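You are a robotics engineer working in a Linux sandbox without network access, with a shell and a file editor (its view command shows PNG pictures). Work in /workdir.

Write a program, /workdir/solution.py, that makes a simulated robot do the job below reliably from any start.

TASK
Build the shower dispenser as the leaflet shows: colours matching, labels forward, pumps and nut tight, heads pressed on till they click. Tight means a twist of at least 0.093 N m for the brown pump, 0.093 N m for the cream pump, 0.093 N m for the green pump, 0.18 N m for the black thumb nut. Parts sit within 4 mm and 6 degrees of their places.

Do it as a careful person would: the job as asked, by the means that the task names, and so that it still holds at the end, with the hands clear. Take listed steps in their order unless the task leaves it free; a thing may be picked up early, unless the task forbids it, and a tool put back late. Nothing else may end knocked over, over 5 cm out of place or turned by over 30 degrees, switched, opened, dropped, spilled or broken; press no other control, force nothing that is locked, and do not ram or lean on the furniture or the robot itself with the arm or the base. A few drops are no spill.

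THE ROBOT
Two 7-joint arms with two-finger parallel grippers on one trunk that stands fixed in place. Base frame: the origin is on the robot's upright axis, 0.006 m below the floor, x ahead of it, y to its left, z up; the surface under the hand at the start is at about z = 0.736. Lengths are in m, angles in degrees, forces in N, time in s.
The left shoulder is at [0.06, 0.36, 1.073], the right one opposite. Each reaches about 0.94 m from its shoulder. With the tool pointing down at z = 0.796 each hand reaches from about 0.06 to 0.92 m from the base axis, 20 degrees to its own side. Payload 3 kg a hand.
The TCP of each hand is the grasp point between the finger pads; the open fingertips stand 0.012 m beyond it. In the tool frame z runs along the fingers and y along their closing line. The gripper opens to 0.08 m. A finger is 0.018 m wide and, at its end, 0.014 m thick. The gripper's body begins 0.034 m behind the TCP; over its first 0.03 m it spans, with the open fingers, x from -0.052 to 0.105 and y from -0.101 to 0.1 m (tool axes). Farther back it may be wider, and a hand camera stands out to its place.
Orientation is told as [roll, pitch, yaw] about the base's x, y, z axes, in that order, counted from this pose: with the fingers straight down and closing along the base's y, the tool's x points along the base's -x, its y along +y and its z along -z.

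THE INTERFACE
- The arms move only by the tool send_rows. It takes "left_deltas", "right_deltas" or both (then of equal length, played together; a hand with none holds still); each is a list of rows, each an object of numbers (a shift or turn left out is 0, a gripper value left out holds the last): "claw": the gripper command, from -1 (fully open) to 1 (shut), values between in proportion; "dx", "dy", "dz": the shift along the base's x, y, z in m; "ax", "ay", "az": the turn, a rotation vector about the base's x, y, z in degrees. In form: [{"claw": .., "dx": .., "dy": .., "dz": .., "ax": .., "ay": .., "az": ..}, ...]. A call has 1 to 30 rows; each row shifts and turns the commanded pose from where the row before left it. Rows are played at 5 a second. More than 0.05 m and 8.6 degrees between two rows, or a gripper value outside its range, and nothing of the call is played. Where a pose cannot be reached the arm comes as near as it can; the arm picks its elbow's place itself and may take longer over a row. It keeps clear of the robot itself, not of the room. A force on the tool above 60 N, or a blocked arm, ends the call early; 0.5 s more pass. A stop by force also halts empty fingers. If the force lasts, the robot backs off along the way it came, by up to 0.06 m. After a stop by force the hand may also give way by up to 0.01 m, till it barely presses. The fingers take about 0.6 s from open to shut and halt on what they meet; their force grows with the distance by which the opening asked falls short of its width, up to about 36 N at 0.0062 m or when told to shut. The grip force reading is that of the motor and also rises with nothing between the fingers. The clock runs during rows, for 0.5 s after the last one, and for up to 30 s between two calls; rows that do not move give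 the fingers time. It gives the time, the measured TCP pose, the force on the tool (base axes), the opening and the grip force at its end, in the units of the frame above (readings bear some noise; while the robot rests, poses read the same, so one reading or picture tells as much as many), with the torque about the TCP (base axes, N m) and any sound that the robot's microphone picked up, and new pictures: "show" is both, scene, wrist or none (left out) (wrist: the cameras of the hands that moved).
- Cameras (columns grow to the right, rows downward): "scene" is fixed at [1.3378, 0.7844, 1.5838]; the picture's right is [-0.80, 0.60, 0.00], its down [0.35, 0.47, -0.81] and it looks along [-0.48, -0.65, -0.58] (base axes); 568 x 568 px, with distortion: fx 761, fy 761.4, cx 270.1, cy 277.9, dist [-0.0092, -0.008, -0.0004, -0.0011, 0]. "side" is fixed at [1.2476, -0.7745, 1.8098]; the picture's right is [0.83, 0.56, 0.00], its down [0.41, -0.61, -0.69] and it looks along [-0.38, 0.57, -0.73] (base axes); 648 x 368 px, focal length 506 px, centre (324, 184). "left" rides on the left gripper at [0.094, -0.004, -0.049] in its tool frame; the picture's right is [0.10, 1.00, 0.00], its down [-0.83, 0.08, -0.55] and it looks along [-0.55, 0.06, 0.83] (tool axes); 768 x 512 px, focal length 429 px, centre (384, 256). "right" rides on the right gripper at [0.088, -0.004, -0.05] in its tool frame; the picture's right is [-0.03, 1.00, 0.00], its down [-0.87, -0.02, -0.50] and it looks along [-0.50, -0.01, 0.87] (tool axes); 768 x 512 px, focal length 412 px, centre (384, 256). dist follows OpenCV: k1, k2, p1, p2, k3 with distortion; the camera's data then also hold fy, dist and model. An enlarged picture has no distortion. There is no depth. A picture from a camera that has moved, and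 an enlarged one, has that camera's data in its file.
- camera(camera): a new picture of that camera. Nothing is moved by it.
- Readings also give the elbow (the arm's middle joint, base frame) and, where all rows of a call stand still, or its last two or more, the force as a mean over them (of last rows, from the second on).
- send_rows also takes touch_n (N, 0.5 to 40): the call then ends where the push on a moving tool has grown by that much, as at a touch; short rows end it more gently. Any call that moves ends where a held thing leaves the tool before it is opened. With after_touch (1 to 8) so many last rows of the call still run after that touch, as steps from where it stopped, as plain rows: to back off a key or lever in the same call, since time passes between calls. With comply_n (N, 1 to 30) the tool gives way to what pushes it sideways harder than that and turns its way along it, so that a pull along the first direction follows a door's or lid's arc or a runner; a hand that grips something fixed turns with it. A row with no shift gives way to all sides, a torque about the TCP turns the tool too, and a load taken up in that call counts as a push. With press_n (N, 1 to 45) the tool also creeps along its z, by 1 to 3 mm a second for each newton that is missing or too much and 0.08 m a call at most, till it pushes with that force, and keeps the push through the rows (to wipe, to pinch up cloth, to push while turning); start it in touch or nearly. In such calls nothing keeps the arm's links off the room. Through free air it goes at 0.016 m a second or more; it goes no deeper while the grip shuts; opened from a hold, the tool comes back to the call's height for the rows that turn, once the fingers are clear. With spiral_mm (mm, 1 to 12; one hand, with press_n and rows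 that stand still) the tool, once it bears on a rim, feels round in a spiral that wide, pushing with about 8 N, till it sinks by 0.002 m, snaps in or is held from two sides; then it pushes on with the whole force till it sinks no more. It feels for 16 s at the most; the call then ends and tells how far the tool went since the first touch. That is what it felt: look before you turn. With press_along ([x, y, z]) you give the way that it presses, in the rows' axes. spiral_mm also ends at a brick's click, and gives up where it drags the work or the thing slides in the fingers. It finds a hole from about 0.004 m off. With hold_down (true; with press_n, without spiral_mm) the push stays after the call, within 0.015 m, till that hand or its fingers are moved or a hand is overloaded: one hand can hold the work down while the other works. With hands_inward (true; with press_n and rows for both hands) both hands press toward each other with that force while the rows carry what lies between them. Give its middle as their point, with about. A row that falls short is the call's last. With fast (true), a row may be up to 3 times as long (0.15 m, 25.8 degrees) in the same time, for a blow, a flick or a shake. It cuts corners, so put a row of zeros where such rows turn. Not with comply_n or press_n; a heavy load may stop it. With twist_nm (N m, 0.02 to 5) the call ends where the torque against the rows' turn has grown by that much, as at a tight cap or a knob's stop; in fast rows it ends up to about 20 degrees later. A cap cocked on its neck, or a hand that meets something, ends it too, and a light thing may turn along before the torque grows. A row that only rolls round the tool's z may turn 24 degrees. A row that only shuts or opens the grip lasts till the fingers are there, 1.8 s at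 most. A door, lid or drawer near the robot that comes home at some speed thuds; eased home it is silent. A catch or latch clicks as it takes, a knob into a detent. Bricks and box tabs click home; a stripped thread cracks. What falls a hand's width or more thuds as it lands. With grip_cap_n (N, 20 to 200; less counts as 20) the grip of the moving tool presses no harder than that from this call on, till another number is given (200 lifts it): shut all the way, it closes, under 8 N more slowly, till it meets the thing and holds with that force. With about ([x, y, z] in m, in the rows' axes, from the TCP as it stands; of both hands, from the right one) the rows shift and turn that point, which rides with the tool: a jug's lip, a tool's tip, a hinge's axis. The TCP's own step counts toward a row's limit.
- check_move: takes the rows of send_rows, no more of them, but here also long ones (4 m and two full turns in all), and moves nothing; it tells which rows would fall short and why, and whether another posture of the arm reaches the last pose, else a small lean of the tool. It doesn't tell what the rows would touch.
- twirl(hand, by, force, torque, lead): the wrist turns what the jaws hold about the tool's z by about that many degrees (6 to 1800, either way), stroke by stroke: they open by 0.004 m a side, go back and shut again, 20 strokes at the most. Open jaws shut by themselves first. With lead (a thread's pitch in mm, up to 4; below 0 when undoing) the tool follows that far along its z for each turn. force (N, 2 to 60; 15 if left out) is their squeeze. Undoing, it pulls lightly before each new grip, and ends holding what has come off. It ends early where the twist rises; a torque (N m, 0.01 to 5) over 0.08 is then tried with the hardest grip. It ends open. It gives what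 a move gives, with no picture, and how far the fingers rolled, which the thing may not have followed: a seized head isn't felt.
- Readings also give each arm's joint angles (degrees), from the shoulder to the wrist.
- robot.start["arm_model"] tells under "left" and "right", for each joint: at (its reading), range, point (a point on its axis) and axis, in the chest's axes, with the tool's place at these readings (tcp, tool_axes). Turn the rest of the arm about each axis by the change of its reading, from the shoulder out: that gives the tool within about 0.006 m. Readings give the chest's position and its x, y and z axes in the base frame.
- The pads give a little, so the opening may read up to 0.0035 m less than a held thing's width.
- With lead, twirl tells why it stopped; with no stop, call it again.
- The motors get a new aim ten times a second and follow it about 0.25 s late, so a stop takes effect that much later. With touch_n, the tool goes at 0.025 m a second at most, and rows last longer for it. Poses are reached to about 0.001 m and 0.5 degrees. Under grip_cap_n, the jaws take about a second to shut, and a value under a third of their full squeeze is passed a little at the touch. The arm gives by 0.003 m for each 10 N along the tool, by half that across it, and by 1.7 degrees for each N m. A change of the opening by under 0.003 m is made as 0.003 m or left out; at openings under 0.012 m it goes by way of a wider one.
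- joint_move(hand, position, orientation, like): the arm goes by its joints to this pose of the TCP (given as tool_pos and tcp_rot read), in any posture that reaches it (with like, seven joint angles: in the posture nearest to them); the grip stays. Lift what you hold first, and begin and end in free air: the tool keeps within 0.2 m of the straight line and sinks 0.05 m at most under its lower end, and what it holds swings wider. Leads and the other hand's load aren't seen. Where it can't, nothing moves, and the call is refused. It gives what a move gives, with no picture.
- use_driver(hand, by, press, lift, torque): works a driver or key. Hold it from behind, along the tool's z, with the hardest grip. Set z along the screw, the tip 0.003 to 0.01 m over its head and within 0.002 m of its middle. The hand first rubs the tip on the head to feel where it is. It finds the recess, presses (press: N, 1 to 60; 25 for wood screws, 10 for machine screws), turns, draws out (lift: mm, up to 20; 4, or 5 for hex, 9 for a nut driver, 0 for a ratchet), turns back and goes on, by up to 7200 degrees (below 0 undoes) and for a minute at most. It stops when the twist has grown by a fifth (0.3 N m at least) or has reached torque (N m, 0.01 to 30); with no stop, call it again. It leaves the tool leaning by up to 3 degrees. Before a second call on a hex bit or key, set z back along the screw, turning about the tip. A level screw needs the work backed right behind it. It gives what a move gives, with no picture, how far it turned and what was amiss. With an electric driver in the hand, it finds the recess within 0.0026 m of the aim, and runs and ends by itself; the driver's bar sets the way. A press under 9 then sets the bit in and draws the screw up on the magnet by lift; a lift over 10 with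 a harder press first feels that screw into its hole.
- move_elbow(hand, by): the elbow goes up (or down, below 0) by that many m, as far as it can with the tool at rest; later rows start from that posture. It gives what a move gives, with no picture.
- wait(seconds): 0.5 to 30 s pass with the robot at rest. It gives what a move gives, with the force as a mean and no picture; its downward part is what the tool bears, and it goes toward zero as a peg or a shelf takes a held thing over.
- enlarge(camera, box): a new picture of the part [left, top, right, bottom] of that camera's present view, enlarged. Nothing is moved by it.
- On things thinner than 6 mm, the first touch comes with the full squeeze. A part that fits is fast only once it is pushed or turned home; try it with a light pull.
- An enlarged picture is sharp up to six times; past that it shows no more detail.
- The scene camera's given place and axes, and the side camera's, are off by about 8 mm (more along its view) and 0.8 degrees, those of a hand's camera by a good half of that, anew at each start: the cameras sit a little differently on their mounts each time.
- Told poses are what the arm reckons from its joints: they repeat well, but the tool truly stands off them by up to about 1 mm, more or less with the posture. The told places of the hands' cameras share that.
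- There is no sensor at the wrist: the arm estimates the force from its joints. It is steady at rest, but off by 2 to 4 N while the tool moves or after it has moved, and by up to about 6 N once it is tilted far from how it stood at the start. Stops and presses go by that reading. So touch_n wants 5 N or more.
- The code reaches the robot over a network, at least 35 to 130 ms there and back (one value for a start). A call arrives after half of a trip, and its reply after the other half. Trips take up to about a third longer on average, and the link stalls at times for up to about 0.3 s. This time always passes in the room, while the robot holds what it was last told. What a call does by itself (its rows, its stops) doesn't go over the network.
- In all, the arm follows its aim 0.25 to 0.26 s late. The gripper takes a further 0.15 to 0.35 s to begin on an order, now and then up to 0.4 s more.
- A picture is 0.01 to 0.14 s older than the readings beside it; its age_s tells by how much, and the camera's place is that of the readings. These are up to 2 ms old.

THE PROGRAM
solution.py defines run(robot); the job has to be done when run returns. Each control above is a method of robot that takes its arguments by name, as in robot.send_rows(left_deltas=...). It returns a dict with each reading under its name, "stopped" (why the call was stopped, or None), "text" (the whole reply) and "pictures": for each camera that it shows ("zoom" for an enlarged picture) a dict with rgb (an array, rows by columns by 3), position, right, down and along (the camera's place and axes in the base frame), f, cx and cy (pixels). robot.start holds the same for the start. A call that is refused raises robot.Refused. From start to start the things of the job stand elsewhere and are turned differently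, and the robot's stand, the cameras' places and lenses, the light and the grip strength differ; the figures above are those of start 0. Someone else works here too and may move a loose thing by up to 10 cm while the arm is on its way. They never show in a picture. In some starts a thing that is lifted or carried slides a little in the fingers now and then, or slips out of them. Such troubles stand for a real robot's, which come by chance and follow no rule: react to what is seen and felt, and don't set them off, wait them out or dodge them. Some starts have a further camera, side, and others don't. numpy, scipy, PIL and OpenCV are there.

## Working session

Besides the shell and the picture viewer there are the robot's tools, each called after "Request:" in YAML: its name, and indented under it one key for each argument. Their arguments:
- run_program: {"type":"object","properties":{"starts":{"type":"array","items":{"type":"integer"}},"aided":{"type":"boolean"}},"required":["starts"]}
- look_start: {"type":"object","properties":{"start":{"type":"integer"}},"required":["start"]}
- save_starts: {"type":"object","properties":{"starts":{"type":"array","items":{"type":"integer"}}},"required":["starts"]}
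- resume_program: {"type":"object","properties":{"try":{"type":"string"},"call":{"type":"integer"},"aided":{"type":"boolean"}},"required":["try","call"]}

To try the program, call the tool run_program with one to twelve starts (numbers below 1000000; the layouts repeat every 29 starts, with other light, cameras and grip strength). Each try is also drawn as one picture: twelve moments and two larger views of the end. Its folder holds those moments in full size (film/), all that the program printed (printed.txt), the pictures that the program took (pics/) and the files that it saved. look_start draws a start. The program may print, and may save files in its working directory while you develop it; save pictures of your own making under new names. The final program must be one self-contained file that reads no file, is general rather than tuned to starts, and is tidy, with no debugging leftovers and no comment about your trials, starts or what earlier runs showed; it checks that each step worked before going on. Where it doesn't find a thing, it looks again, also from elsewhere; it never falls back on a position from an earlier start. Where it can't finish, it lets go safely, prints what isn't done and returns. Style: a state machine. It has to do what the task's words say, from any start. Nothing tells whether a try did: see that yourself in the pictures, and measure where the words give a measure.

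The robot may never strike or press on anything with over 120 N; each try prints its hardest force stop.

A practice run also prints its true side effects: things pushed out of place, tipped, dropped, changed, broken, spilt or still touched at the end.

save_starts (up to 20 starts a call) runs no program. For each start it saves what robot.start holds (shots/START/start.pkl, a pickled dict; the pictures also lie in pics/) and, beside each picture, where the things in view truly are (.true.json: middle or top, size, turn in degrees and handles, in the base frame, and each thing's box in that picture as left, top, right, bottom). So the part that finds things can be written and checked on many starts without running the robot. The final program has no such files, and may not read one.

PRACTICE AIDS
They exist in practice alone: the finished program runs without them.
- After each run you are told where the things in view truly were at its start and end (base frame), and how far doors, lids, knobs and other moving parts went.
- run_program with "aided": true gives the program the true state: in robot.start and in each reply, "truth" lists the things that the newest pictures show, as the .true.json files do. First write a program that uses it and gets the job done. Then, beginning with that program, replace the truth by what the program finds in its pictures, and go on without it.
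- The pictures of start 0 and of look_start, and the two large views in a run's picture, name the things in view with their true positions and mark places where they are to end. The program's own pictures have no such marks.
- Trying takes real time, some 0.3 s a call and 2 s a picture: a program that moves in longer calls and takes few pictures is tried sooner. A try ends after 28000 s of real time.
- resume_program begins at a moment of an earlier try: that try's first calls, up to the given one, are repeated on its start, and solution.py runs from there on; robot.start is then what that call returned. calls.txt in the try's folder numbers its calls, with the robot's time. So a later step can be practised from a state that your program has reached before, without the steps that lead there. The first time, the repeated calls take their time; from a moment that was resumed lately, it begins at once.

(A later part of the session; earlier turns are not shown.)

```bash
cd /workdir; cat src/g_job.py; cat dev/dj.py
```

```text
from f_plan import *
# ---------------------------------------------------------------- looking

class Eyes:
    """Takes the hands' cameras to where they see what is wanted."""

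    def __init__(self, scene, hands):
        self.scene, self.hands = scene, hands

    def survey(self, board):
        """Views of the board from above, by both hands."""
        views = []
        board = board if board[1, 0] > 0 else board @ turn(Z, 180)
        for hand, side in zip(self.hands, (1, -1)):
            for x, y in ((0.36, 0.17), (0.12, 0.17), (0.12, -0.15), (0.36, -0.15)):
                offsets = box((0, 0.07 * side, 0.14 * side), (0, 0.06, 0.12), [0])
                tools, costs = hand.aims(apply(board, offsets + [x * side, y, 0.42]), apply(board, 0.9 * x * side * X))
                costs = costs + 8 * norm(offsets)[:, None] + 0.5 * np.abs(tools[..., :3, 0] @ board[:3, 0])
                choice = hand.choose(tools.reshape(-1, 4, 4), costs.ravel())
                if choice:
                    hand.travel(*choice[1:])
                    views.append(hand.picture())
            hand.park()
        return views

    def look_at(self, points, subject=None, count=2, nearest=0.22, facing=None):
        """Views of the points from directions well apart; if normals are given, of a face with one of them."""
        target, others, views = points.mean(0), self.scene.bodies([subject]), []
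        bearing, slant, _ = box(ALL_ROUND[::3] + 30 * self.scene.random.random(), (8, 22, 36, 50, 62), [0]).T
        directions = (turn(Z, bearing) @ turn(Y, slant))[:, :3, 2]
        hidden = [np.any([body.hides(points, target + 0.3 * way, MM) for body in others], axis=0).mean()
                  for way in directions]
        costs, distances = 5 * np.array(hidden) + ((slant - 30) / 45) ** 2, nearest + np.array([0, 0.08, 0.18])
        if facing is not None:
            costs[angle(directions[:, None], facing).min(1) > 60] = np.inf
        for _ in range(count):
            choices = []
            for hand in self.hands:
                tools, leans = hand.aims((target + np.multiply.outer(distances, directions)).reshape(-1, 3), target)
                total = 0.5 * leans + np.add.outer(4 * distances, costs).reshape(-1, 1) + 0.4 * hand.parked
                choice = hand.choose(tools.reshape(-1, 4, 4), total.ravel())
                choices += [(*choice, hand)] if choice else []
            if choices:
                _, posture, tool, hand = min(choices, key=lambda choice: choice[0])
                hand.travel(posture, tool)
                views.append(hand.picture())
                costs += 3 * np.exp(-(angle(directions, views[-1].eye - target) / 40) ** 2)
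        return views

    def look_past(self, hand, target, view, count):
        """Views of a point from different sides, past what the hand holds. view is the one from where it is now."""
        scene, home, views = self.scene, hand.aim, []
        rolls, offsets = np.arange(-120, 121, 30), box(*[np.arange(-2, 3) * 0.05] * 2, (0, 0.03, 0.07))
        tools = (shift(offsets)[:, None] @ about(target, turn(Z, rolls)) @ home).reshape(-1, 4, 4)
        costs = np.add.outer(norm(offsets) / 0.06, np.abs(rolls) / 120).ravel()
        keep = np.all([view.sees(apply(home @ inverse(tools), target - drop * Z), [hand.load], 3 * MM)
                       for drop in (0, 0.01)], axis=0)
        keep = np.flatnonzero(keep)[np.argsort(costs[keep])[:150]]
        postures, able = hand.chain.solve(tools[keep], hand.posture, 25)
        able &= (hand.chain.strain(postures) < 1.2) & (hand.room(postures, scene.obstacles([hand.load])) > 8 * MM)
        tools, costs = tools[keep], np.where(able | (costs[keep] == 0), costs[keep], np.inf)
        eyes = apply(tools @ inverse(home), view.eye)
        others = scene.bodies([hand.load])
        costs[[any(body.hides(target[None], eye)[0] for body in others) for eye in eyes]] = np.inf
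        while len(views) < count and np.isfinite(costs).any():
            k = costs.argmin()
            if costs[k] > 0:
                hand.travel(postures[k], tools[k])
            views.append(hand.picture() if costs[k] > 0 else view)
            costs += 3 * np.cos(np.radians(heading(eyes - target) - heading(eyes[k] - target))) ** 2
            costs[k] = np.inf
        return views

    def gauge(self, hand):
        """Finds how a part sits in the fingers, between which it may slide and pivot. Gives the view that showed it."""
        part, view, axes = hand.load, hand.picture(), hand.pose[:3, :3]
        others, before = self.scene.bodies([part]), hand.pose @ hand.hold
        poses = hand.pose @ turn(Y, np.arange(-30, 31, 3)) @ hand.hold
        slips = box(np.arange(-8, 9), [0], np.arange(-4, 9)) * 1.5 * MM @ axes.T
        scores = likeness(part.shape, poses, slips, [view], others, 1.5 * MM)
        slid = (shift(slips[scores.argmax(1)]) @ poses)[np.argsort(-scores.max(1))[:5]]
        found = []
        for part.pose in (*poses[5:-5], *slid):
            fit(part, [view], (3, 2, 1), others, PINCHED, axes)
            doubt = 0.1 * np.tanh(apart(part.pose, before, 6 * MM, 7))
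            found.append((agreement(part, [view], others, 0.7 * MM) - doubt, part.pose))
        score, part.pose = max(found, key=lambda item: item[0])
        if score > 0.2:
            fit(part, [view], (1, 0.7), others, PINCHED + [0, 0, 0, 0, 0.015, 0], axes)
            hand.sighted(view.eye)
        part.pose = hand.pose @ hand.hold
        return view


# ---------------------------------------------------------------- the job

MOST_TRIES = 14
# A part has gone into its place once it is less than so many millimetres above its goal.
ENTERED = {"bottle": 4.0, "pump": 2.0, "plate": 3.5, "nut": 10.0, "head": 5.5}
# The pitch (mm) of each thread, the twist (N m) it is given, well over what counts as tight, and where it is gripped.
THREADS = {"pump": (3.0, 0.18, 19.0), "nut": (1.0, 0.33, 14.5)}
HOVER = np.array([0.05 * Z])
# Offsets (tool x, y) at which a part is tried when it does not go in at once.
PECKS = np.vstack([0 * X] + [ring(radius, 0, sides=sides)[np.argsort(np.arange(sides) % (sides // 2), kind="stable")]
                             for radius, sides in ((1.3, 6), (2.5, 12))]) * MM


class Job:
    """The state machine. Each state is a method that does one thing, checks it and gives the next state."""

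    def __init__(self, robot):
        self.robot, self.scene = robot, Scene()
        self.hands = [Hand(robot, name, self.scene) for name in HANDS]
        self.hands[0].other, self.hands[1].other = self.hands[::-1]
        self.eyes = Eyes(self.scene, self.hands)
        self.part = self.move = self.fresh = None
        self.to_shift, self.surveys, self.setbacks = [], 0, 0

    def run(self, state):
        while state:
            try:
                state = state()
            except (Trouble, self.robot.Refused) as trouble:
                print(f"Trouble: {trouble}")
                state = self.recover if state != self.finish else self.report

    @property
    def due(self):
        """The parts of the leaflet's first step that is not complete."""
        pending = [part for part in self.scene.parts.values() if not part.done]
        return [part for part in pending if STEPS.index(part.kind) == min(STEPS.index(p.kind) for p in pending)]

    # -- finding out what to do

    def survey(self):
        """Finds the board, the holder, what stands round them and the parts."""
        scene, pictures = self.scene, dict(self.robot.start["pictures"])
        self.surveys += 1
        for hand in self.hands:
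            hand.slide(shift(Z * max(1.15 - hand.pose[2, 3], 0)) @ hand.pose, 0.04, claw=-0.25)
        for hand in self.hands:
            hand.park()
        for name in pictures if self.surveys > 1 else ():
            pictures[name] = self.robot.camera(camera=name)["pictures"][name]
        board = find_board([View(picture) for picture in pictures.values()])
        views = [] if board is None else self.eyes.survey(board @ turn(Z, 8 * (self.surveys - 1)))
        found = views and find_fixture(board, views)
        if not found:
            raise Trouble("the holder and its board were not found")
        scene.furnish(*found)
        views = [scene.balance(view) for view in views]
        scene.furniture += filter(None, [find_leaflet(scene.table, views), find_basket(scene.table, views)])
        for part in scene.parts.values():
            scene.find(part, views)
        scene.read_order(views)
        for part in scene.loose():
            if part.kind == "bottle":
                scene.read_label(part, views)
        self.to_shift = [part for part in scene.loose() if boxed_in(scene, self.hands, part)]
        return self.choose

    def choose(self):
        """Picks the part to deal with next: one that is missing, one that must be shifted, or one that is due."""
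        def rank(part):
            return Planner(self.scene, self.hands, part).pick_cost + part.tries // 3 * 4 - 4 * (part is self.part)

        if self.scene.fixture is None:
            return self.survey if self.surveys < 3 else self.finish
        due = [part for part in self.due if part.tries < MOST_TRIES]
        if not due:
            return self.finish
        missing = [part for part in self.scene.parts.values() if part.pose is None and (part in due or not part.sought)]
        self.to_shift = [part for part in self.to_shift if part in self.scene.loose() and part.tries < MOST_TRIES // 2]
        if missing or self.to_shift or len(due) == 1:
            self.part = (missing + self.to_shift + due)[0]
        else:
            self.part = min(due, key=rank)
        self.part.tries += 1
        if missing:
            return self.search
        return self.plan if self.part is self.fresh else self.inspect

    def search(self):
        """Looks for a missing part, first where it was last and then at whatever has not been seen yet."""
        scene, part, views = self.scene, self.part, []
        cells = apply(scene.table, box(np.arange(-0.48, 0.5, 0.02), np.arange(-0.3, 0.26, 0.02), [0.022]))
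        cells = cells[scene.clearance(cells[:, None]) > 4 * MM]
        near = scene.fixture.middle if part.last_seen is None else part.last_seen
        hope = 0.05 + np.exp(-(norm((cells - near)[:, :2]) / 0.12) ** 2)
        neighbours = norm(cells[:, None] - cells) < 0.07
        for _ in range(8):
            patch = neighbours[(neighbours @ hope).argmax()]
            patch = cells[patch & (hope > 0.3 * hope[patch].max())]
            views = views[-2:] + self.eyes.look_at(patch, nearest=0.3)
            part.sought = not (views and scene.find(part, views))
            if not part.sought:
                return self.inspect
            for view in views[-2:]:
                hope[view.sees(cells, scene.bodies()) & (norm(cells - view.eye) < 0.45)] *= 0.2
            hope[norm(cells - patch.mean(0)) < 0.07] *= 0.3
        part.tries += 3
        raise Trouble(f"the {part.name} was not found")

    def inspect(self):
        """Looks at the part from close by, and at whatever lies round it."""
        scene, part = self.scene, self.part
        points, before = apply(part.pose, part.shape.skin[::len(part.shape.skin) // 40]), part.centre
        views = self.eyes.look_at(points[scene.clearance(points[:, None], [part]) > -MM], part)
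        if not views:
            raise Trouble(f"the {part.name} cannot be looked at")
        scene.review(views, part)
        if not scene.find(part, views) or norm(part.centre - before) > 0.05:
            return self.choose
        for _ in range(3 if part.kind == "bottle" else 0):
            doubtful = scene.read_label(part, views)
            if len(doubtful):
                views += self.eyes.look_at(apply(part.pose, ring(BOTTLE_HALF, LABEL_ROWS[0], sides=4) * scene.unit), part, 1,
                                           facing=doubtful)
        self.fresh = part
        return self.judge

    def judge(self):
        """Decides from what was seen whether the part is home, needs fastening or has to be taken up."""
        part = self.part
        beside, above, turned = self.scene.misfit(part)
        if part in self.due and part.faced and beside < 4.5 and turned < 20:
            home = above < 3 and turned < 5
            if home and (part.fastened or part.kind in ("bottle", "plate")):
                part.done = True
            elif part.kind in THREADS and above < 12.5 and turned < 10 and part.tries < MOST_TRIES:
                part.tries += 1
                return self.tighten
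        if part in self.to_shift and part.handled and not boxed_in(self.scene, self.hands, part):
            self.to_shift.remove(part)
        return self.choose if part.handled else self.plan

    def plan(self):
        """Works out how to bring the part nearer to its seat."""
        part, self.fresh = self.part, None
        planner = Planner(self.scene, self.hands, part)
        part.pose = planner.place
        other = None if planner.picks else hindrance(self.scene, self.hands, part)
        if other and other.tries < MOST_TRIES // 2:
            self.to_shift.insert(0, other)
            return self.choose
        self.move = planner.best(part in self.due and not (planner.holder and self.setbacks > 2))
        if not self.move:
            part.tries += 1
            raise Trouble(f"there is no clear way to move the {part.name}")
        return self.carry if planner.holder else self.approach

    # -- taking a part

    def approach(self):
        """Brings the open fingers near the part and makes sure that it is still there."""
        scene, part, move, hand = self.scene, self.part, self.move, self.move.hand
        if hand.width > move.opening + 3 * MM:
            hand.jaws(move.opening)
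        hand.travel(move.pick_posture, shift(move.way_in[-1]) @ part.pose @ move.grip.poses)
        hand.jaws(move.opening)
        view, others = hand.picture(), scene.bodies([part])
        if view.sees(apply(part.pose, part.shape.solids[0]), others).mean() > 0.5:
            fit(part, [view], (4, 2.5, 1.5, 1), others, NUDGED)
            if scene.credit(part, [view]) < 0.55 * part.clarity and not scene.dread(hand.pose) > 0.5:
                scene.mishaps.append(hand.pose)
                raise Trouble(f"the {part.name} is not where it was")
        return self.drag if move.purpose == "drag" else self.grasp

    def drag(self):
        """Draws a part that cannot be gripped along the board under the fingertips."""
        part, move, hand = self.part, self.move, self.move.hand
        tool, part.handled = part.pose @ move.grip.poses, True
        self.scene.mishaps.append(tool)
        hand.slide(shift(-0.012 * Z) @ tool, 0.003, touch_n=5)
        if hand.pose[2, 3] > tool[2, 3] + 3 * MM:
            raise Trouble(f"the hand met something on its way to the {part.name}")
        hand.slide(shift(move.way_out[-1]) @ hand.aim, 0.005, press_n=8 if part.kind == "plate" else 6,
                   press_along=[0, 0, -1])
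        part.pose = shift(move.way_out[-1]) @ part.pose
        hand.withdraw(move.way_in)
        return self.inspect

    def grasp(self):
        """Closes the fingers on the part and lifts it clear."""
        part, move, hand = self.part, self.move, self.move.hand
        tool, hover, part.handled, part.fastened = part.pose @ move.grip.poses, hand.aim, True, False
        if hand.slide(tool, 0.005, touch_n=7) or apart(hand.pose, tool, 2.5 * MM, 3) < 1:
            hand.jaws(0)
            if max(move.grip.widths - 6 * MM, EMPTY) < hand.width < move.grip.widths + 3 * MM:
                short = (inverse(hand.pose) @ tool)[:3, 3] * [1, 0, 1]
                hand.take(part, move.grip, shift(short) @ inverse(move.grip.poses))
                self.setbacks = 0
                if hand.withdraw(move.way_out):
                    return self.gauge
                hand.slide(tool, touch_n=15)
            hand.let_go(move.opening)
        hand.haven = hover
        self.scene.mishaps.append(tool)
        raise Trouble(f"the fingers did not get the {part.name}")

    def gauge(self):
        """Sees how the part sits in the fingers, and plans anew if that is not as meant."""
        hand = self.move.hand
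        self.eyes.gauge(hand)
        as_meant = apart(inverse(hand.hold), self.move.grip.poses, 4 * MM, 8) < 1
        return self.carry if as_meant and not self.setbacks else self.plan

    # -- setting it down

    def carry(self):
        """Takes the part to just above where it is to go."""
        move, hand = self.move, self.move.hand
        hand.travel(move.place_posture, shift(move.way_down[-1]) @ move.goal @ inverse(hand.hold))
        return self.aim

    def aim(self):
        """Looks once more at the part in the fingers, and at the thing that it is to go into or onto."""
        scene, part, move, hand = self.scene, self.part, self.move, self.move.hand
        view, posture = self.eyes.gauge(hand), hand.posture
        if apart(inverse(hand.hold), move.grip.poses, 6 * MM, 12) > 1:
            raise Trouble(f"the {part.name} has slid in the fingers")
        if move.purpose != "seat":
            on_board = inverse(scene.fixture.pose) @ move.goal
            scene.track([view])
            move.goal = scene.fixture.pose @ on_board
            return self.insert if move.purpose == "rack" else self.set_down
        seat, views = scene.seat(part), [view]
        if part.kind != "bottle":
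            views = self.eyes.look_past(hand, scene.opening(part), view, 1 if part.kind == "pump" else 2)
        for other in views:
            other.blinds.append(Body(part.shape, other.tool @ hand.hold))
        move.goal = scene.sight_seat(part, views) @ inverse(seat) @ move.goal
        if any(other is not view for other in views):
            hand.travel(posture, shift(move.way_down[-1]) @ move.goal @ inverse(hand.hold))
            self.eyes.gauge(hand)
        return self.insert

    def set_down(self):
        """Lowers the part onto a free spot."""
        move, hand = self.move, self.move.hand
        tool = move.goal @ inverse(hand.hold)
        hand.slide(shift(move.way_down[-1]) @ tool)
        hand.slide(shift(-MM * Z) @ tool, 0.004, touch_n=6)
        if hand.pose[2, 3] > tool[2, 3] + 7 * MM:
            self.scene.mishaps.append(tool)
            raise Trouble(f"the {self.part.name} met something on its way down")
        return self.release

    def insert(self):
        """Lowers the part into its seat or the rack; where it does not go in, feels round for the opening."""
        scene, part, move, hand = self.scene, self.part, self.move, self.move.hand
        tool = move.goal @ inverse(hand.hold)
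        height = move.way_down[-1, 2]
        for offset in apply(turn(Z, heading(np.cross(tool[:3, 1], Z))), PECKS):
            hand.slide(shift(offset + height * Z) @ tool)
            hand.slide(shift(offset - 4 * MM * Z) @ tool, 0.003, touch_n=6)
            if hand.pose[2, 3] - tool[2, 3] < ENTERED[part.kind] * scene.unit:
                return self.press if part.kind == "head" else self.release
            hand.slide(shift(3 * MM * Z) @ hand.aim)
            height = hand.aim[2, 3] - tool[2, 3]
        scene.mishaps.append(tool)
        raise Trouble(f"the {part.name} does not go into its place")

    def press(self):
        """Pushes the head that the fingers hold onto its stem."""
        self.part.fastened = self.move.hand.press_down()
        return self.release

    def release(self):
        """Opens the fingers and draws them back."""
        part, move, hand = self.part, self.move, self.move.hand
        hand.let_go(move.grip.widths + 8 * MM)
        if not hand.withdraw(move.way_back):
            raise Trouble(f"the hand was held back on its way from the {part.name}")
        if move.purpose != "seat" or part.fastened:
            return self.inspect
        return {"pump": self.tighten, "nut": self.tighten, "head": self.push}.get(part.kind, self.inspect)

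    # -- fastening it

    def hover(self, point, opening):
        """Brings a hand upright over a point of the part. Gives the hand, and its pose for where the point is seen."""
        scene, part, choices = self.scene, self.part, []
        tools = shift(point) @ turn(Z, ALL_ROUND) @ pose(TOOL_DOWN)
        for hand in self.hands:
            postures, costs = hand.reach_along(tools, [HOVER], scene.obstacles([part]))
            costs += np.abs(postures[:, 6] - (hand.chain.low + hand.chain.high)[6] / 2) + 0.4 * hand.parked
            choices.append((costs.min(), hand, postures[costs.argmin()], tools[costs.argmin()]))
        cost, hand, posture, tool = min(choices, key=lambda choice: choice[0])
        if cost == np.inf:
            raise Trouble(f"no hand reaches the {part.name} from above")
        hand.travel(posture, shift(HOVER[0]) @ tool)
        hand.jaws(opening)
        before = part.centre
        fit(part, [hand.picture()], (4, 2.5, 1.5, 1), scene.bodies([part]), SHIFTED)
        return hand, shift(part.centre - before) @ tool

    def push(self):
        """Pushes a head that has not clicked yet with the shut fingertips."""
        hand, tool = self.hover(self.part.pose[:3, 3] + (HEAD * self.scene.unit + 0.016) * Z, 0)
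        hand.clicked = False
        self.part.fastened = hand.slide(tool, 0.005, touch_n=7) and hand.press_down()
        hand.withdraw(HOVER)
        return self.inspect

    def tighten(self):
        """Screws a pump or the nut down from above till the twist rises."""
        scene, part = self.scene, self.part
        lead, torque, height = THREADS[part.kind]
        opening = np.ptp(part.shape.solids[0][:, 0]) + 0.012
        hand, tool = self.hover(part.pose[:3, 3] + height * scene.unit * Z, opening)
        if not hand.slide(tool, 0.005, touch_n=7):
            raise Trouble(f"the fingers met something on their way to the {part.name}")
        floor = scene.seat(part)[2, 3] + (height - 2) * scene.unit
        left = 360 * max(hand.pose[2, 3] - floor, 0) / (lead * MM) + 180
        part.fastened = False
        while left > 30 and not part.fastened:
            reply = self.robot.twirl(hand=hand.name, by=float(min(left, 1800)), force=20, torque=torque, lead=lead)
            hand.note(reply)
            part.fastened = "rose" in hand.stopped
            left = 0 if hand.stopped else left - max(reply["fingers rolled"], 90)
        part.pose = shift(hand.pose[:3, 3] - height * scene.unit * Z)
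        hand.jaws(opening)
        hand.withdraw(HOVER)
        return self.inspect

    # -- when things go wrong, and the end

    def recover(self):
        """Takes the hands back to free air after a step has failed."""
        self.fresh = None
        for hand in self.hands:
            haven, hand.haven = hand.haven, None
            if haven is not None and apart(hand.pose, haven, 3 * MM, 3) > 1:
                hand.slide(haven, touch_n=20)
        if any(hand.load for hand in self.hands):
            self.setbacks += 1
            return self.gauge if self.setbacks < 6 else self.put_down
        return self.choose

    def put_down(self):
        """Lowers what the hand holds till it rests, and lets go."""
        hand = next(hand for hand in self.hands if hand.load)
        hand.haven = hand.aim
        try:
            hand.slide(shift(-Z * self.scene.lift(hand.load)) @ hand.aim, 0.004, touch_n=6)
        finally:
            hand.let_go(hand.width + 0.01)
        return self.recover

    def finish(self):
        """Takes both hands clear of the work."""
        for hand in self.hands:
            hand.park()
        return self.report

    def report(self):
        """Tells what is left undone."""
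        pending = [part.name for part in self.scene.parts.values() if not part.done]
        if not self.scene.parts:
            print("Nothing is done: the holder was not found.")
        elif pending:
            print("Not done:", ", ".join(pending))
        else:
            print("The dispenser is built.")


def run(robot):
    job = Job(robot)
    job.run(job.survey)
"""dev only: appended after the built program; logs states, true errors, overlays and light snapshots"""
import sys; sys.path[:0]=['/workdir/dev']
from harness import Logged,overlay
import pickle,time,traceback,os
TN={'bottle':'dispenser bottle','pump':'pump','head':'pump head'}
def tname(p): return {'plate':'lock plate','nut':'black thumb nut'}.get(p.kind) or f'{p.colour} {TN[p.kind]}'
def terr(job,p):
    t=job.robot.truth.get(tname(p))
    if p.pose is None: return 'LOST'+(str(t['centre']) if t else '')
    s='tilt %.1f'%tilt(p.pose)
    if t: s+='/%s err %s yaw %.1f'%(t.get('tilt'),((p.middle-t['centre'])/MM).round(1),wrap(heading(p.pose[:3,0])-t['yaw']))
    m=job.scene.misfit(p)
    return s+(' misfit %.1f %.1f %.1f'%m if m[0]<15 else '')
def snap(job):
    S=job.scene
    if S.fixture is None: return None
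    return dict(n=job.robot.n,unit=S.unit,fix=S.fixture.pose,holder=S.holder.pose,table=S.table,order=S.order,mishaps=list(S.mishaps),furn=[(b.shape.solids,b.pose) for b in S.furniture[2:]],
      parts={k:{a:v for a,v in p.__dict__.items() if a!='shape'} for k,p in S.parts.items()},part=job.part and (job.part.kind,job.part.colour),
      hands=[dict(pose=h.pose,aim=h.aim,posture=h.posture,width=h.width,hold=h.hold,illusion=h.illusion,grip=h.grip and h.grip.__dict__,mount=dict(h.mount.__dict__),load=h.load and (h.load.kind,h.load.colour)) for h in job.hands])
STATES=[n for n,f in Job.__dict__.items() if callable(f) and n not in('run','__init__')]
def wrapstate(name):
    f=getattr(Job,name)
    def g(self,*a):
        if a: return f(self,*a)
        self.robot.state=name; t0=time.process_time(); self.snaps.append((name,snap(self)))
        print(f"[{len(self.snaps)-1}] {name.upper()} {self.part.name if self.part else ''} t={self.robot.clock:.0f}")
        if sum(n=='recover' for n,_ in self.snaps)>int(open('/workdir/LIMIT').read()): raise KeyboardInterrupt
        try: return f(self)
        finally:
            p,m,S=self.part,self.move,self.scene; o=[]
            if name=='survey' and S.fixture: o=[f'\n      {q.name} {terr(self,q)} {q.faced}' for q in S.parts.values()]+[[q.name for q in self.to_shift],S.unit,len(S.furniture)]
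            if name=='plan' and m: o=[m.purpose,m.hand.name,'lean %.0f w %.1f cost %.1f'%(m.grip.leans,m.grip.widths/MM,m.cost),(m.grip.poses[:3,3]/S.unit).round(0)]
            if name in('inspect','approach','gauge','aim','search'): o=[terr(self,p),p.faced]
            if name in('insert','press','tighten','push') and p.pose is not None: o=['misfit %.1f %.1f %.1f'%S.misfit(p),p.fastened]
            if name=='judge': o=['DONE' if p.done else '']
            t=self.robot.truth.get('dispenser holder')
            if name in('aim','inspect') and t: o+=['holder err',((S.holder.middle-t['centre'])/MM).round(1),round(wrap(heading(S.holder.pose[:3,0])-t['yaw']),1)]
            if name=='aim' and m.purpose=='seat': o+=['mate',((m.goal-S.seat(p))[:2,3]/MM).round(1)]
            if name in('gauge','aim') and m.hand.load: o+=['hold',(difference(inverse(m.grip.poses),m.hand.hold)*([1e3]*3+[57.3]*3)).round(1)]
            if o or time.process_time()-t0>3: print('    =',*o,'cpu %.0f'%(time.process_time()-t0))
            pickle.dump((self.start0,self.snaps,self.shots),open('snaps.pkl','wb'))
    g.__name__=name; setattr(Job,name,g)
for n in STATES: wrapstate(n)
_pic=Hand.picture
def picture(self):
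    v=_pic(self); job=self.robot.job; flush(job); job.last=(v,f'{self.robot.n:04d}_{self.robot.state}')
    job.shots.append(dict(n=self.robot.n,k=len(job.snaps)-1,hand=self.name,told=v.told,f=v.f,tool=v.tool,width=v.width,truth=dict(self.robot.truth)))
    return v
def flush(job): pass
Hand.picture=picture
def run(robot):
    real=sys.stdout; sys.stdout=open('log.txt','w',buffering=1); t0=time.time()
    r=Logged(robot); job=r.job=Job(r); job.snaps,job.shots=[],[]
    job.start0={k:v for k,v in robot.start.items() if k!='pictures'}; job.start0['pictures']={n:{**p,'rgb':p['rgb'][:1,:1]} for n,p in robot.start['pictures'].items()}
    try: job.run(job.survey)
    except KeyboardInterrupt: print('STOPPED')
    except Exception: traceback.print_exc(file=sys.stdout)
    print('END t=%.0f real %.0f'%(r.clock,time.time()-t0)); sys.stdout=real
    L=open('log.txt').read().splitlines(); print(*[l[:110] for l in L if l.startswith('Trouble')][:6],*L[-2:],sep='\n')
```

```bash
cd /workdir; ls runs | tail -8; ls dev; cat dev/t38.py; cat dev/t37.py; cat dev/t12.py; cat tools/par.sh; cat dev/rp.py; cat dev/harness.py
```

```text
024_start2
025_start0
025_start2
026_start2
027_start0
027_start1
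027_start2
027_start3
__pycache__
dims.py
dj.py
exp.py
harness.py
kin0.py
mv.py
rp.py
sv.py
t1.py
t10.py
t11.py
t12.py
t13.py
t14.py
t15.py
t16.py
t17.py
t18.py
t19.py
t2.py
t20.py
t21.py
t3.py
t30.py
t31.py
t32.py
t33.py
t34.py
t35.py
t36.py
t37.py
t38.py
t4.py
t5.py
t6.py
t7.py
t8.py
t9.py
top.py
from rp import *
R=Run('027_start3'); j=R.job(4); S=j.scene; p=j.part; P=Planner(S,j.hands,p); h=j.hands[1]
g=grips_of(p.kind,p.shape,S.unit); g=g[(g.poses[:,2,3]<-0.005)]; T=P.place@g.poses; g=g[angle(T[:,:3,2],-Z)<72]; T=P.place@g.poses
r=tool_room(T,g.widths+5*MM,P.others); print(len(T),(r>LEAST_GAP).sum()); g=g[r>LEAST_GAP]; T=P.place@g.poses
w=norm(T[:,:3,3]-0.207*T[:,:3,2]-h.chain.points[0]); q,ok=h.chain.postures_for(T); st=h.chain.strain(q); lr=h.limb_room(q,P.others)
for k in np.argsort(w)[:8]: print((g.poses[k,:3,3]/MM).round(),T[k,:3,3].round(3),T[k,:3,2].round(2),w[k].round(3),ok[k],st[k].round(2),lr[k].round(3),np.degrees(q[k]).round())
from rp import *
def d(m): return m and (m.purpose,m.hand.name,round(m.cost,1),round(m.grip.leans),(m.grip.poses[:3,3]/MM).round(0))
for a in sys.argv[1:]:
    s,k=a.split(':'); k=int(k); R=Run(s if '_' in s else '027_start'+s); j=R.job(k); S=j.scene; p=j.part
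    P=Planner(S,j.hands,p); print(a,p.name,'exits',len(P.exits()),'picks',len(P.picks),[d(m) for m in P.picks[:3]])
    for f in ('to_seat','to_stand','aside','anywhere'):
        t0=time.time(); print('  ',f,d(getattr(P,f)()),'%.0fs'%(time.time()-t0))
# offline planning over the layouts
from t13 import *
def rest(S,p,m):
    if m.purpose=='drag': return shift(m.way_out[-1])@p.pose
    g=m.goal.copy()
    if m.purpose=='rack': g[2,3]=S.at(RACK_HOLES[0])[2]; return g
    if tilt(g)<30: g=about(apply(g,p.core),swing(g[:3,2],Z))@g
    g[2,3]-=apply(g,p.shape.corners)[:,2].min()-S.fixture.pose[2,3]; return g
if __name__=='__main__':
  for s in map(int,sys.argv[1:]):
    S,H=setup(s); t0=time.time(); o=[]
    for p in S.parts.values(): p.faced=True; p.n=0
    early=[p for p in S.loose() if boxed_in(S,H,p)]; last=None
    while S.loose():
        t1=time.time(); kind=min((p.kind for p in S.loose()),key=STEPS.index)
        ps=early or [p for p in S.loose() if p.kind==kind]; due=not early
        P=Planner(S,H,last) if last in ps else min((Planner(S,H,p) for p in ps),key=lambda P:P.pick_cost); p=P.part
        if not P.picks and (b:=hindrance(S,H,p)): p=b; P=Planner(S,H,b); due=False
        m=P.best(due); p.n+=1; txt=('' if due else '!')+p.colour[0]+p.kind[:2]+':'; last=p
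        if not m or p.n>5: txt+='FAIL(%d,%d)'%(len(P.exits()),len(P.picks)); m=None
        else: txt+='%s%s%d/%.1f'%(m.hand.name[0].upper(),{'seat':'','rack':'k','spot':'r','drag':'DRAG'}[m.purpose],round(m.grip.leans),m.cost)
        if not m or m.purpose=='seat': p.pose=S.seat(p) if m else None; p.done=True
        else: p.pose=rest(S,p,m)
        if p in early and (p.done or not boxed_in(S,H,p)): early.remove(p)
        if not(p.done and m and m.cost<3): o.append(txt+('(%ds)'%(time.time()-t1) if time.time()-t1>10 else ''))
    print(s,'%.0fs'%(time.time()-t0),*o,flush=True)
#!/bin/bash
# par.sh script args...: split args over two processes
export OPENBLAS_NUM_THREADS=1; f=$1; shift; a=("$@"); n=$(( (${#a[@]}+1)/2 ))
python $f "${a[@]:0:$n}" > /tmp/o1 2>&1 & python $f "${a[@]:$n}" > /tmp/o2 2>&1; wait; cat /tmp/o1 /tmp/o2
"""offline replay of a dev run's snapshots and pictures"""
import sys,pickle,glob,time; sys.path[:0]=['/workdir/src','/workdir/tools']
import numpy; numpy.set_printoptions(suppress=True,legacy='1.25',linewidth=200)
from g_job import *
from common import grid
TN={'bottle':'dispenser bottle','pump':'pump','head':'pump head'}
def tname(p): return {'plate':'lock plate','nut':'black thumb nut'}.get(p.kind) or f'{p.colour} {TN[p.kind]}'
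class Run:
    def __init__(s,name):
        s.dir=sorted(glob.glob(f'/workdir/runs/*{name}'))[-1]; s.start,s.snaps,s.shots=pickle.load(open(s.dir+'/snaps.pkl','rb')); s.Refused=KeyError
        s.files=sorted((f for f in glob.glob(s.dir+'/pics/*.png') if not f.split('/')[-1].startswith('000_')),key=lambda f:int(f.split('/')[-1].split('_')[0])); s.j=None
    def job(s,k):
        d=s.snaps[k][1]
        if s.j is None:
            s.j=j=Job(s); S=j.scene; S.furnish(Body(None,d['fix']),d['unit']/MM)
            S.furniture+=[Body(Shape([c/MM for c in so],spacing=8,grain=5),p) for so,p in d['furn']]
        j=s.j; S=j.scene; S.fixture.pose,S.holder.pose,S.table,S.order,S.mishaps=d['fix'],d['holder'],d['table'],d['order'],list(d['mishaps'])
        for key,p in S.parts.items(): p.__dict__.update(d['parts'][key])
        for h,e in zip(j.hands,d['hands']):
            h.mount.__dict__.update(e['mount']); h.illusion=e.get('illusion'); h.pose,h.aim,h.posture,h.width,h.hold=(e[a] for a in('pose','aim','posture','width','hold')); h.grip=e['grip'] and Grips(**e['grip']); h.load=e['load'] and S.parts[e['load']]
        j.part=d['part'] and S.parts[d['part']]
        return j
    def views(s,k):
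        j=s.job(max(k,1)); out=[]
        for f,sh in zip(s.files,s.shots):
            if sh['k']==k:
                T=sh['told']; h=j.hands[HANDS.index(sh['hand'])]
                v=View(dict(rgb=cv2.imread(f)[...,::-1],f=sh['f'],cx=384,cy=256,right=T[:3,0],down=T[:3,1],along=T[:3,2],position=T[:3,3]),h.mount,sh['tool'],sh['width']); v.truth=sh['truth']; v.hand=h
                out.append(j.scene.balance(v))
        return out
def draw(view,bodies,others=None,k=1,col=(255,0,255),img=None):
    img=cv2.resize(view.rgb,None,fx=k,fy=k,interpolation=cv2.INTER_CUBIC) if img is None else img
    for b in bodies:
        if b.pose is None: continue
        t=Trace(b,view,[o for o in (bodies if others is None else others) if o.pose is not None],3000)
        for p in (view.project(apply(b.pose,b.shape.points[t.index]))[0]+0.5)*k-0.5: cv2.circle(img,tuple(np.round(p*8).astype(int).tolist()),6,col,-1,cv2.LINE_AA,3)
    return img
def crop(img,view,point,half,k=1):
    c=np.clip(view.project(point)[0],half,view.size-half).astype(int)*k; return img[c[1]-half*k:c[1]+half*k,c[0]-half*k:c[0]+half*k]
def show(imgs,n=2,W=1150):
    g=grid([np.ascontiguousarray(i[...,::-1]) for i in imgs],n); k=min(1,W/g.shape[1]); cv2.imwrite('/workdir/v/a.png',cv2.resize(g,None,fx=k,fy=k,interpolation=cv2.INTER_AREA))
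def err(p,v): t=v.truth[tname(p)]; return ((p.middle-t['centre'])/MM).round(1),round(wrap(heading(p.pose[:3,0])-t['yaw']),1),tilt(p.pose).round(1),t.get('tilt')
def D(a,b): return (difference(a,b)*([1e3]*3+[57.3]*3)).round(1)
if __name__=='__main__':
    R=Run(sys.argv[1]); out=[]
    for k in map(int,sys.argv[2:]):
        vs=R.views(k); j=R.job(min(k+1,len(R.snaps)-1))
        for v in vs:
            if v.hand.load: v.hand.load.pose=v.tool@v.hand.hold
            out.append(draw(v,j.scene.bodies()))
    show(out)
"""dev only: logging wrapper round the robot, checkpoints, overlays"""
import numpy; numpy.set_printoptions(suppress=True,legacy='1.25',linewidth=200)
import pickle,time,json,os,re,sys,cv2,numpy as np
class Logged:
    def __init__(s,robot):
        s.r=robot; s.start=robot.start; s.Refused=robot.Refused; s.n=0; s.clock=0; s.state=''; s.truth={t['name']:t for t in robot.start.get('truth',[])}
    def __getstate__(s): return {'start':s.start,'n':s.n,'truth':s.truth}
    def __setstate__(s,d): s.__dict__.update(d)
    def __getattr__(s,name):
        if name.startswith('_') or name=='r': raise AttributeError(name)
        def call(**k):
            s.n+=1
            if os.path.exists('STOP') or os.path.exists('/workdir/STOP'): raise KeyboardInterrupt
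            r=getattr(s.r,name)(**k); s.clock=r.get('clock',s.clock)
            s.truth.update({t['name']:t for t in r.get('truth') or []})
            h=k.get('hand') or ('left' if 'left_deltas' in k else 'right' if 'right_deltas' in k else None)
            if h and (name!='joint_move' or r['stopped'] or 'heard' in r['text']):
                rows=k.get(h+'_deltas',[]); d=[round(1000*sum(x.get(a,0) for x in rows),1) for a in ('dx','dy','dz')]
                opt={a:b for a,b in k.items() if not a.endswith('deltas') and a not in('hand','like','position','orientation')}
                if rows and 'claw' in rows[0]: opt['w']=round(40*(1-rows[0]['claw']),1)
                extra=[l for l in r['text'].splitlines() if l.strip() and not re.match(r'(left|right|stopped|clock|chest|truth|Played \d+ of|played)',l)]
                print(f"   #{s.n} {h[0]} {name[:5]} {d if any(d) else ''} {opt or ''} z {r[h+'_tool_pos'][2]:.4f} F {r[h+'_ft_force']} Tz {r[h+'_ft_torque'][2]} w {1000*r[h+'_gripper_width']:.1f} g {r[h+'_grip_force']} {'STOP '+re.sub(r'; the commanded.*|stopped in | \(.* hand\)','',r['stopped']).replace('the force on the tool changed by as much as was asked','touch') if r['stopped'] else ''} | {' '.join(extra)[:260]}".replace("'",''),flush=True)
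            return r
        return call
def overlay(ns,name,view,bodies,others=None):
    img=view.rgb.copy()
    for b in bodies:
        if b.pose is None: continue
        t=ns['Trace'](b,view,bodies if others is None else others,4000)
        for p in view.project(ns['apply'](b.pose,b.shape.points[t.index]))[0]: cv2.circle(img,tuple(np.round(p*8).astype(int).tolist()),7,(255,0,255),-1,cv2.LINE_AA,3)
    os.makedirs('ov',exist_ok=True); cv2.imwrite(f'ov/{name}.jpg',img[...,::-1],[cv2.IMWRITE_JPEG_QUALITY,92])
def checkpoint(job,tag):
    pickle.dump(job,open(f'ck_{job.robot.n}.pkl','wb')); print('CHECKPOINT',job.robot.n,tag,flush=True)
def restore(robot,path):
    job=pickle.load(open(path,'rb')); job.robot.r=robot; job.robot.Refused=robot.Refused
    r=robot.wait(seconds=0.5); job.robot.n+=1
    for h in job.hands: h.note(r)
    return job

def quiet():
    sys.stdout=open('log.txt','w',buffering=1)
```

```bash
cd /workdir/dev; export OPENBLAS_NUM_THREADS=1; python t38.py; python rp.py 027_start3 2; cat t13.py
```

```text
1436 20
[ -1.   3. -66.] [ 0.822 -0.293  0.751] [-0.11 -0.21 -0.97] 0.803 True 1.06 0.025 [ 9. 77. -4. 39. -7. 72. -5.]
[  1.   3. -54.] [ 0.811 -0.297  0.751] [-0.21  0.11 -0.97] 0.805 True 1.98 0.025 [  2.  78.   3.  36.   5.  77. -16.]
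[  2.   3. -66.] [ 0.823 -0.295  0.751] [-0.14  0.48 -0.87] 0.805 True 4.22 0.025 [  -7.   82.   16.   35.   13.   75. -205.]
[  0.   3. -66.] [ 0.823 -0.293  0.751] [-0.16 -0.05 -0.99] 0.809 False 1727.62 0.025 [  6.  83.  -1.  27.  -1.  79. -11.]
[  1.   3. -66.] [ 0.823 -0.294  0.751] [-0.21  0.11 -0.97] 0.817 False 8.99 0.025 [  2.  87.   4.  21.   3.  84. -15.]
[ -0.   3. -54.] [ 0.811 -0.296  0.751] [-0.28 -0.25 -0.93] 0.827 False 1.18 0.025 [11. 77. -7. 39. -6. 83. -5.]
[  0.   3. -54.] [ 0.811 -0.297  0.751] [-0.32 -0.1  -0.94] 0.832 False 0.5 0.025 [  7.  74.  -2.  44.  -2.  82. -10.]
[ -1.   3. -67.] [ 0.823 -0.292  0.751] [-0.23 -0.41 -0.88] 0.837 False 0.27 0.025 [ 16.  71. -13.  51.  -8.  77.   1.]
from top import *
from f_plan import *
class Rb: pass
def setup(s):
    S,st=scene_of(s); rb=Rb(); rb.start=st; H=[Hand(rb,h,S) for h in HANDS]; H[0].other,H[1].other=H[::-1]
    return S,H
if __name__=='__main__':
  for a in sys.argv[1:]:
    s,c,k,*late=a.split(','); S,H=setup(int(s)); p=S.parts[k,c]
    if late:
        for q in S.parts.values():
            if STEPS.index(q.kind)<=STEPS.index(k) and q is not p: q.pose=S.seat(q)
    P=Planner(S,H,p); p.pose=P.place
    G=grips_of(p.kind,p.shape,S.unit); O=S.obstacles([p]); o=[len(G.costs)]
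    G=G[angle((p.pose@G.poses)[:,:3,2],-Z)<72]; o.append(len(G.costs))
    r=tool_room(p.pose@G.poses,G.widths+5*MM,O); G=G[r>LEAST_GAP]; o.append(len(G.costs))
    w,r=ways_back(p.pose@G.poses,G.widths+5*MM,S.obstacles()); G=G[r>LEAST_GAP]; o.append(len(G.costs))
    T=p.pose@G.poses; o.append(sorted(set(angle(T[:,:3,2],-Z).round(-1).tolist())))
    for h in H: o.append((int(h.near(T).sum()),int(h.chain.postures_for(T)[1].sum()) if len(T) else 0,int(np.isfinite(h.reach(T,O)[1]).sum())))
    print(a,p.centre.round(3),o,'exits',len(P.exits()),(P.exits()[0][-1]/MM).round(),'picks',len(P.picks),sorted({round(m.grip.leans) for m in P.picks}))
```

View /workdir/v/a.png

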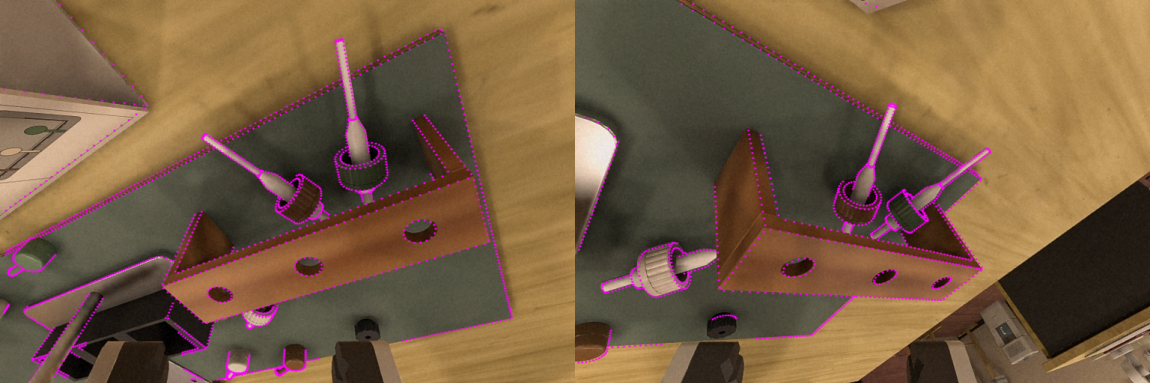

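```bash
cd /workdir/dev; cat top.py; (../tools/par.sh t12.py $(seq 0 28) > /tmp/plan_all.txt 2>&1 &) ; cd ..; python tools/lg.py 027_start1 -q | head -150 | cut -c1-170
```

```text
from sv import *
COL={'brown':(40,70,130),'cream':(200,230,240),'green':(60,160,60),None:(150,150,150),'steel':(150,150,150),'black':(0,0,0)}
def scene_of(s):
    """offline scene with reference poses; furniture cached"""
    P,sc,ms,sl=pickle.load(open(f'/workdir/cache/fix{s}.pkl','rb'))
    S=Scene(); S.furnish(Body(None,P),sc); f=f'/workdir/cache/furn{s}.pkl'
    if not os.path.exists(f):
        S2,views,T,st=ready(s); lf,bk=find_leaflet(S2.table,views),find_basket(S2.table,views)
        for p in st['pictures'].values(): p['rgb']=np.zeros_like(p['rgb'])
        pickle.dump(([(b.shape.solids,b.pose) for b in (lf,bk) if b],st),open(f,'wb'))
    fs,st=pickle.load(open(f,'rb'))
    S.furniture+=[Body(Shape([c/MM for c in so],spacing=8,grain=5),p) for so,p in fs]
    for k,p in pickle.load(open(f'/workdir/cache/ref{s}.pkl','rb'))[0].items(): S.parts[k[0],k[1] or {'plate':'steel','nut':'black'}[k[0]]].pose=p
    return S,st
def top(S,label,k=0.62):
    W,H=int(960*k),int(560*k); img=np.full((H,W,3),(150,190,215),np.uint8); B=inverse(S.fixture.pose)
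    def px(p): q=apply(B,p)/MM; return np.stack([(q[...,0]+520)*k,(290-q[...,1])*k],-1).round().astype(np.int32)
    def dr(b,c,fill=True,sol=None):
        for so in sol or b.shape.solids:
            hull=cv2.convexHull(px(apply(b.pose,so)))
            if fill: cv2.fillConvexPoly(img,hull,c)
            cv2.polylines(img,[hull],True,(0,0,0) if fill else c,1)
    dr(S.fixture,(110,120,100),sol=S.fixture.shape.solids[:1])
    for b in S.furniture[1:]: dr(b,(220,220,220))
    for p in S.parts.values():
        if p.pose is None: continue
        dr(p,COL[p.colour]); t=tilt(p.pose)
        if t>3 and not(p.kind=='pump' and t>75): cv2.putText(img,'%d'%t,tuple((px(p.centre)+[8,-8]).tolist()),0,0.4,(0,0,255),1)
    dr(S.fixture,(0,140,255),False,S.fixture.shape.solids[1:])
    for y,c in ((0.36,(255,0,0)),(-0.36,(0,0,255))): cv2.circle(img,tuple(px(np.array([0.06,y,0.75])).tolist()),int(800*k),c,1)
    cv2.putText(img,str(label),(5,20),0,0.7,(0,0,0),2); img[-1]=0; img[:,-1]=0
    return img
if __name__=='__main__':
    cv2.imwrite('/workdir/v/a.png',grid([top(scene_of(s)[0],s) for s in map(int,sys.argv[1:])],3))
4 PLAN spl spot right lean 35 w 2.0 cost 5.0 [ 57. -22. 18.]
17 PLAN ghe spot right lean 10 w 24.0 cost 2.3 [ 1. 1. 19.]
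30 PLAN gbo seat right lean 0 w 21.5 cost 0.7 [ 0. 0. 96.]
36 INSER gbo misfit 0.3 0.5 0.1 False pecks 1
43 PLAN bbo seat right lean 0 w 21.5 cost 0.8 [ 0. 0. 96.]
49 INSER bbo misfit 1.0 0.5 0.1 False pecks 1
56 PLAN cbo seat right lean 0 w 21.5 cost 0.6 [ 0. 0. 96.]
62 INSER cbo misfit 1.0 -0.2 0.2 False pecks 1
69 PLAN bpu spot left lean 100 w 11.2 cost 4.4 [ 0. 3. -13.]
71 #167 l [12.3, 0.5, -48.6] {touch_n: 7} z 0.8034 F [1.5, 0.2, -0.8] w 23.0 g 0.1 STOP row 5: the arm was blocked (forearm on something outside) | the left forearm leant
71 Trouble: the fingers did not get the brown pump
77 PLAN bpu spot left lean 100 w 11.2 cost 4.3 [ 0. 3. -13.]
78 #176 l joint   z 0.8108 F [1.4, 0.5, 0.0] w 23.0 g 0.1 STOP stopped: the arm was blocked (forearm on something outside) | the left forearm leant on something, up to 26
78 Trouble: the left arm was stopped: stopped (left hand): the arm was blocked (forearm on something outside); the commanded pose is now the measured one
84 PLAN bpu spot left lean 100 w 11.2 cost 4.4 [ 0. 3. -13.]
86 Trouble: the fingers did not get the brown pump
91 PLAN gpu rack left lean 90 w 16.8 cost 5.8 [ 7. 19. 8.]
97 INSER gpu misfit 244.7 0.2 0.2 False pecks 1
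102 PLAN gpu seat left lean 0 w 29.5 cost 1.1 [ 0. 0. 13.]
108 INSER gpu misfit 0.5 7.0 0.2 False pecks 1
110 TIGHT gpu misfit 0.3 2.1 0.0 cpu 0
116 PLAN cpu rack left lean 90 w 16.8 cost 5.9 [ 3. 20. 8.]
122 INSER cpu misfit 305.1 2.0 0.1 False pecks 1
127 PLAN cpu seat left lean 0 w 29.5 cost 1.1 [ 0. 0. 13.]
133 INSER cpu misfit 1.1 6.7 0.1 False pecks 1
135 TIGHT cpu misfit 0.9 31.5 0.0 False
136 INSPE cpu LOST[0.686, -0.027, 0.823]
138 SEARC cpu tilt 90.4/0 err [-264.3 220.5 -76.8] yaw 88.7 cpu 14
139 INSPE cpu LOST[0.686, -0.027, 0.823]
141 SEARC cpu LOST[0.686, -0.027, 0.823] cpu 16
141 Trouble: it found no way there; nothing moved
144 SEARC cpu LOST[0.686, -0.027, 0.823] cpu 26
144 Trouble: the cream pump was not found
147 SEARC cpu LOST[0.686, -0.027, 0.823] cpu 14
147 Trouble: it found no way there; nothing moved
150 SEARC cpu LOST[0.686, -0.027, 0.823] cpu 28
150 Trouble: the cream pump was not found
153 SEARC cpu tilt 104.5/0 err [-153.2 -132.2 -70.8] yaw -4.0 cpu 2
154 INSPE cpu LOST[0.686, -0.027, 0.823]
156 SEARC cpu LOST[0.686, -0.027, 0.823] cpu 30
156 Trouble: the cream pump was not found
162 PLAN bpu spot left lean 100 w 3.8 cost 4.5 [ 1. 3. -51.]
164 #553 l [12.5, -8.1, -47.7] {touch_n: 7} z 0.7746 F [0.1, 2.0, 1.0] w 15.8 g 0.1 STOP row 8: the arm was blocked | the left forearm leant on something, up to 23 N hard
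164 Trouble: the fingers did not get the brown pump
170 PLAN bpu spot left lean 100 w 3.8 cost 4.6 [ 1. 3. -51.]
172 #566 l [12.5, -8.1, -47.7] {touch_n: 7} z 0.7667 F [0.7, 0.5, -0.7] w 15.8 g 0.1 STOP row 10: the arm was blocked | the left forearm leant on something, up to 32 N ha
172 Trouble: the fingers did not get the brown pump
178 PLAN bpu spot left lean 100 w 11.2 cost 5.9 [ 0. 3. -13.]
180 #582 l [-58.0, 0.0, 16.0] {touch_n: 15} z 0.7722 F [0.4, -0.5, -1.6] w 10.1 g 46.8 STOP row 3: the arm was blocked (forearm on something outside) | the left forearm l
180 Trouble: the fingers did not get the brown pump
186 PLAN bpu spot left lean 90 w 11.2 cost 6.2 [ 0. 3. -16.]
197 PLAN bpu seat left lean 60 w 29.5 cost 2.5 [ 0. 4. 11.]
203 INSER bpu misfit 2.9 15.6 0.2 False pecks 19
203 Trouble: the brown pump does not go into its place
206 PLAN bpu seat left lean 63 w 30.8 cost 2.8 [-1. 5. 11.]
209 INSER bpu misfit 1.3 7.1 0.2 False pecks 1
210 #706 l [-35.4, -26.8, 23.0] {touch_n: 15} z 0.8520 F [0.4, 0.8, -1.2] w 38.9 g 0.0 STOP row 1: the arm was blocked (forearm on something outside) | the left forearm l
210 Trouble: the hand was held back on its way from the brown pump
211 STOPPED
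211 END t=1456 real 1494
```

```bash
cd /workdir; ls runs/027_start1; grep -n -i "refus\|no way" runs/027_start*/calls.txt | cut -c1-330 | head -20; sed -n 1,3p runs/027_start1/calls.txt | cut -c1-300
```

```text
calls.txt
film
film.png
log.txt
pics
printed.txt
snaps.pkl
solution.py
1 1.4 s send_rows
2 3.0 s send_rows
3 5.1 s joint_move
```

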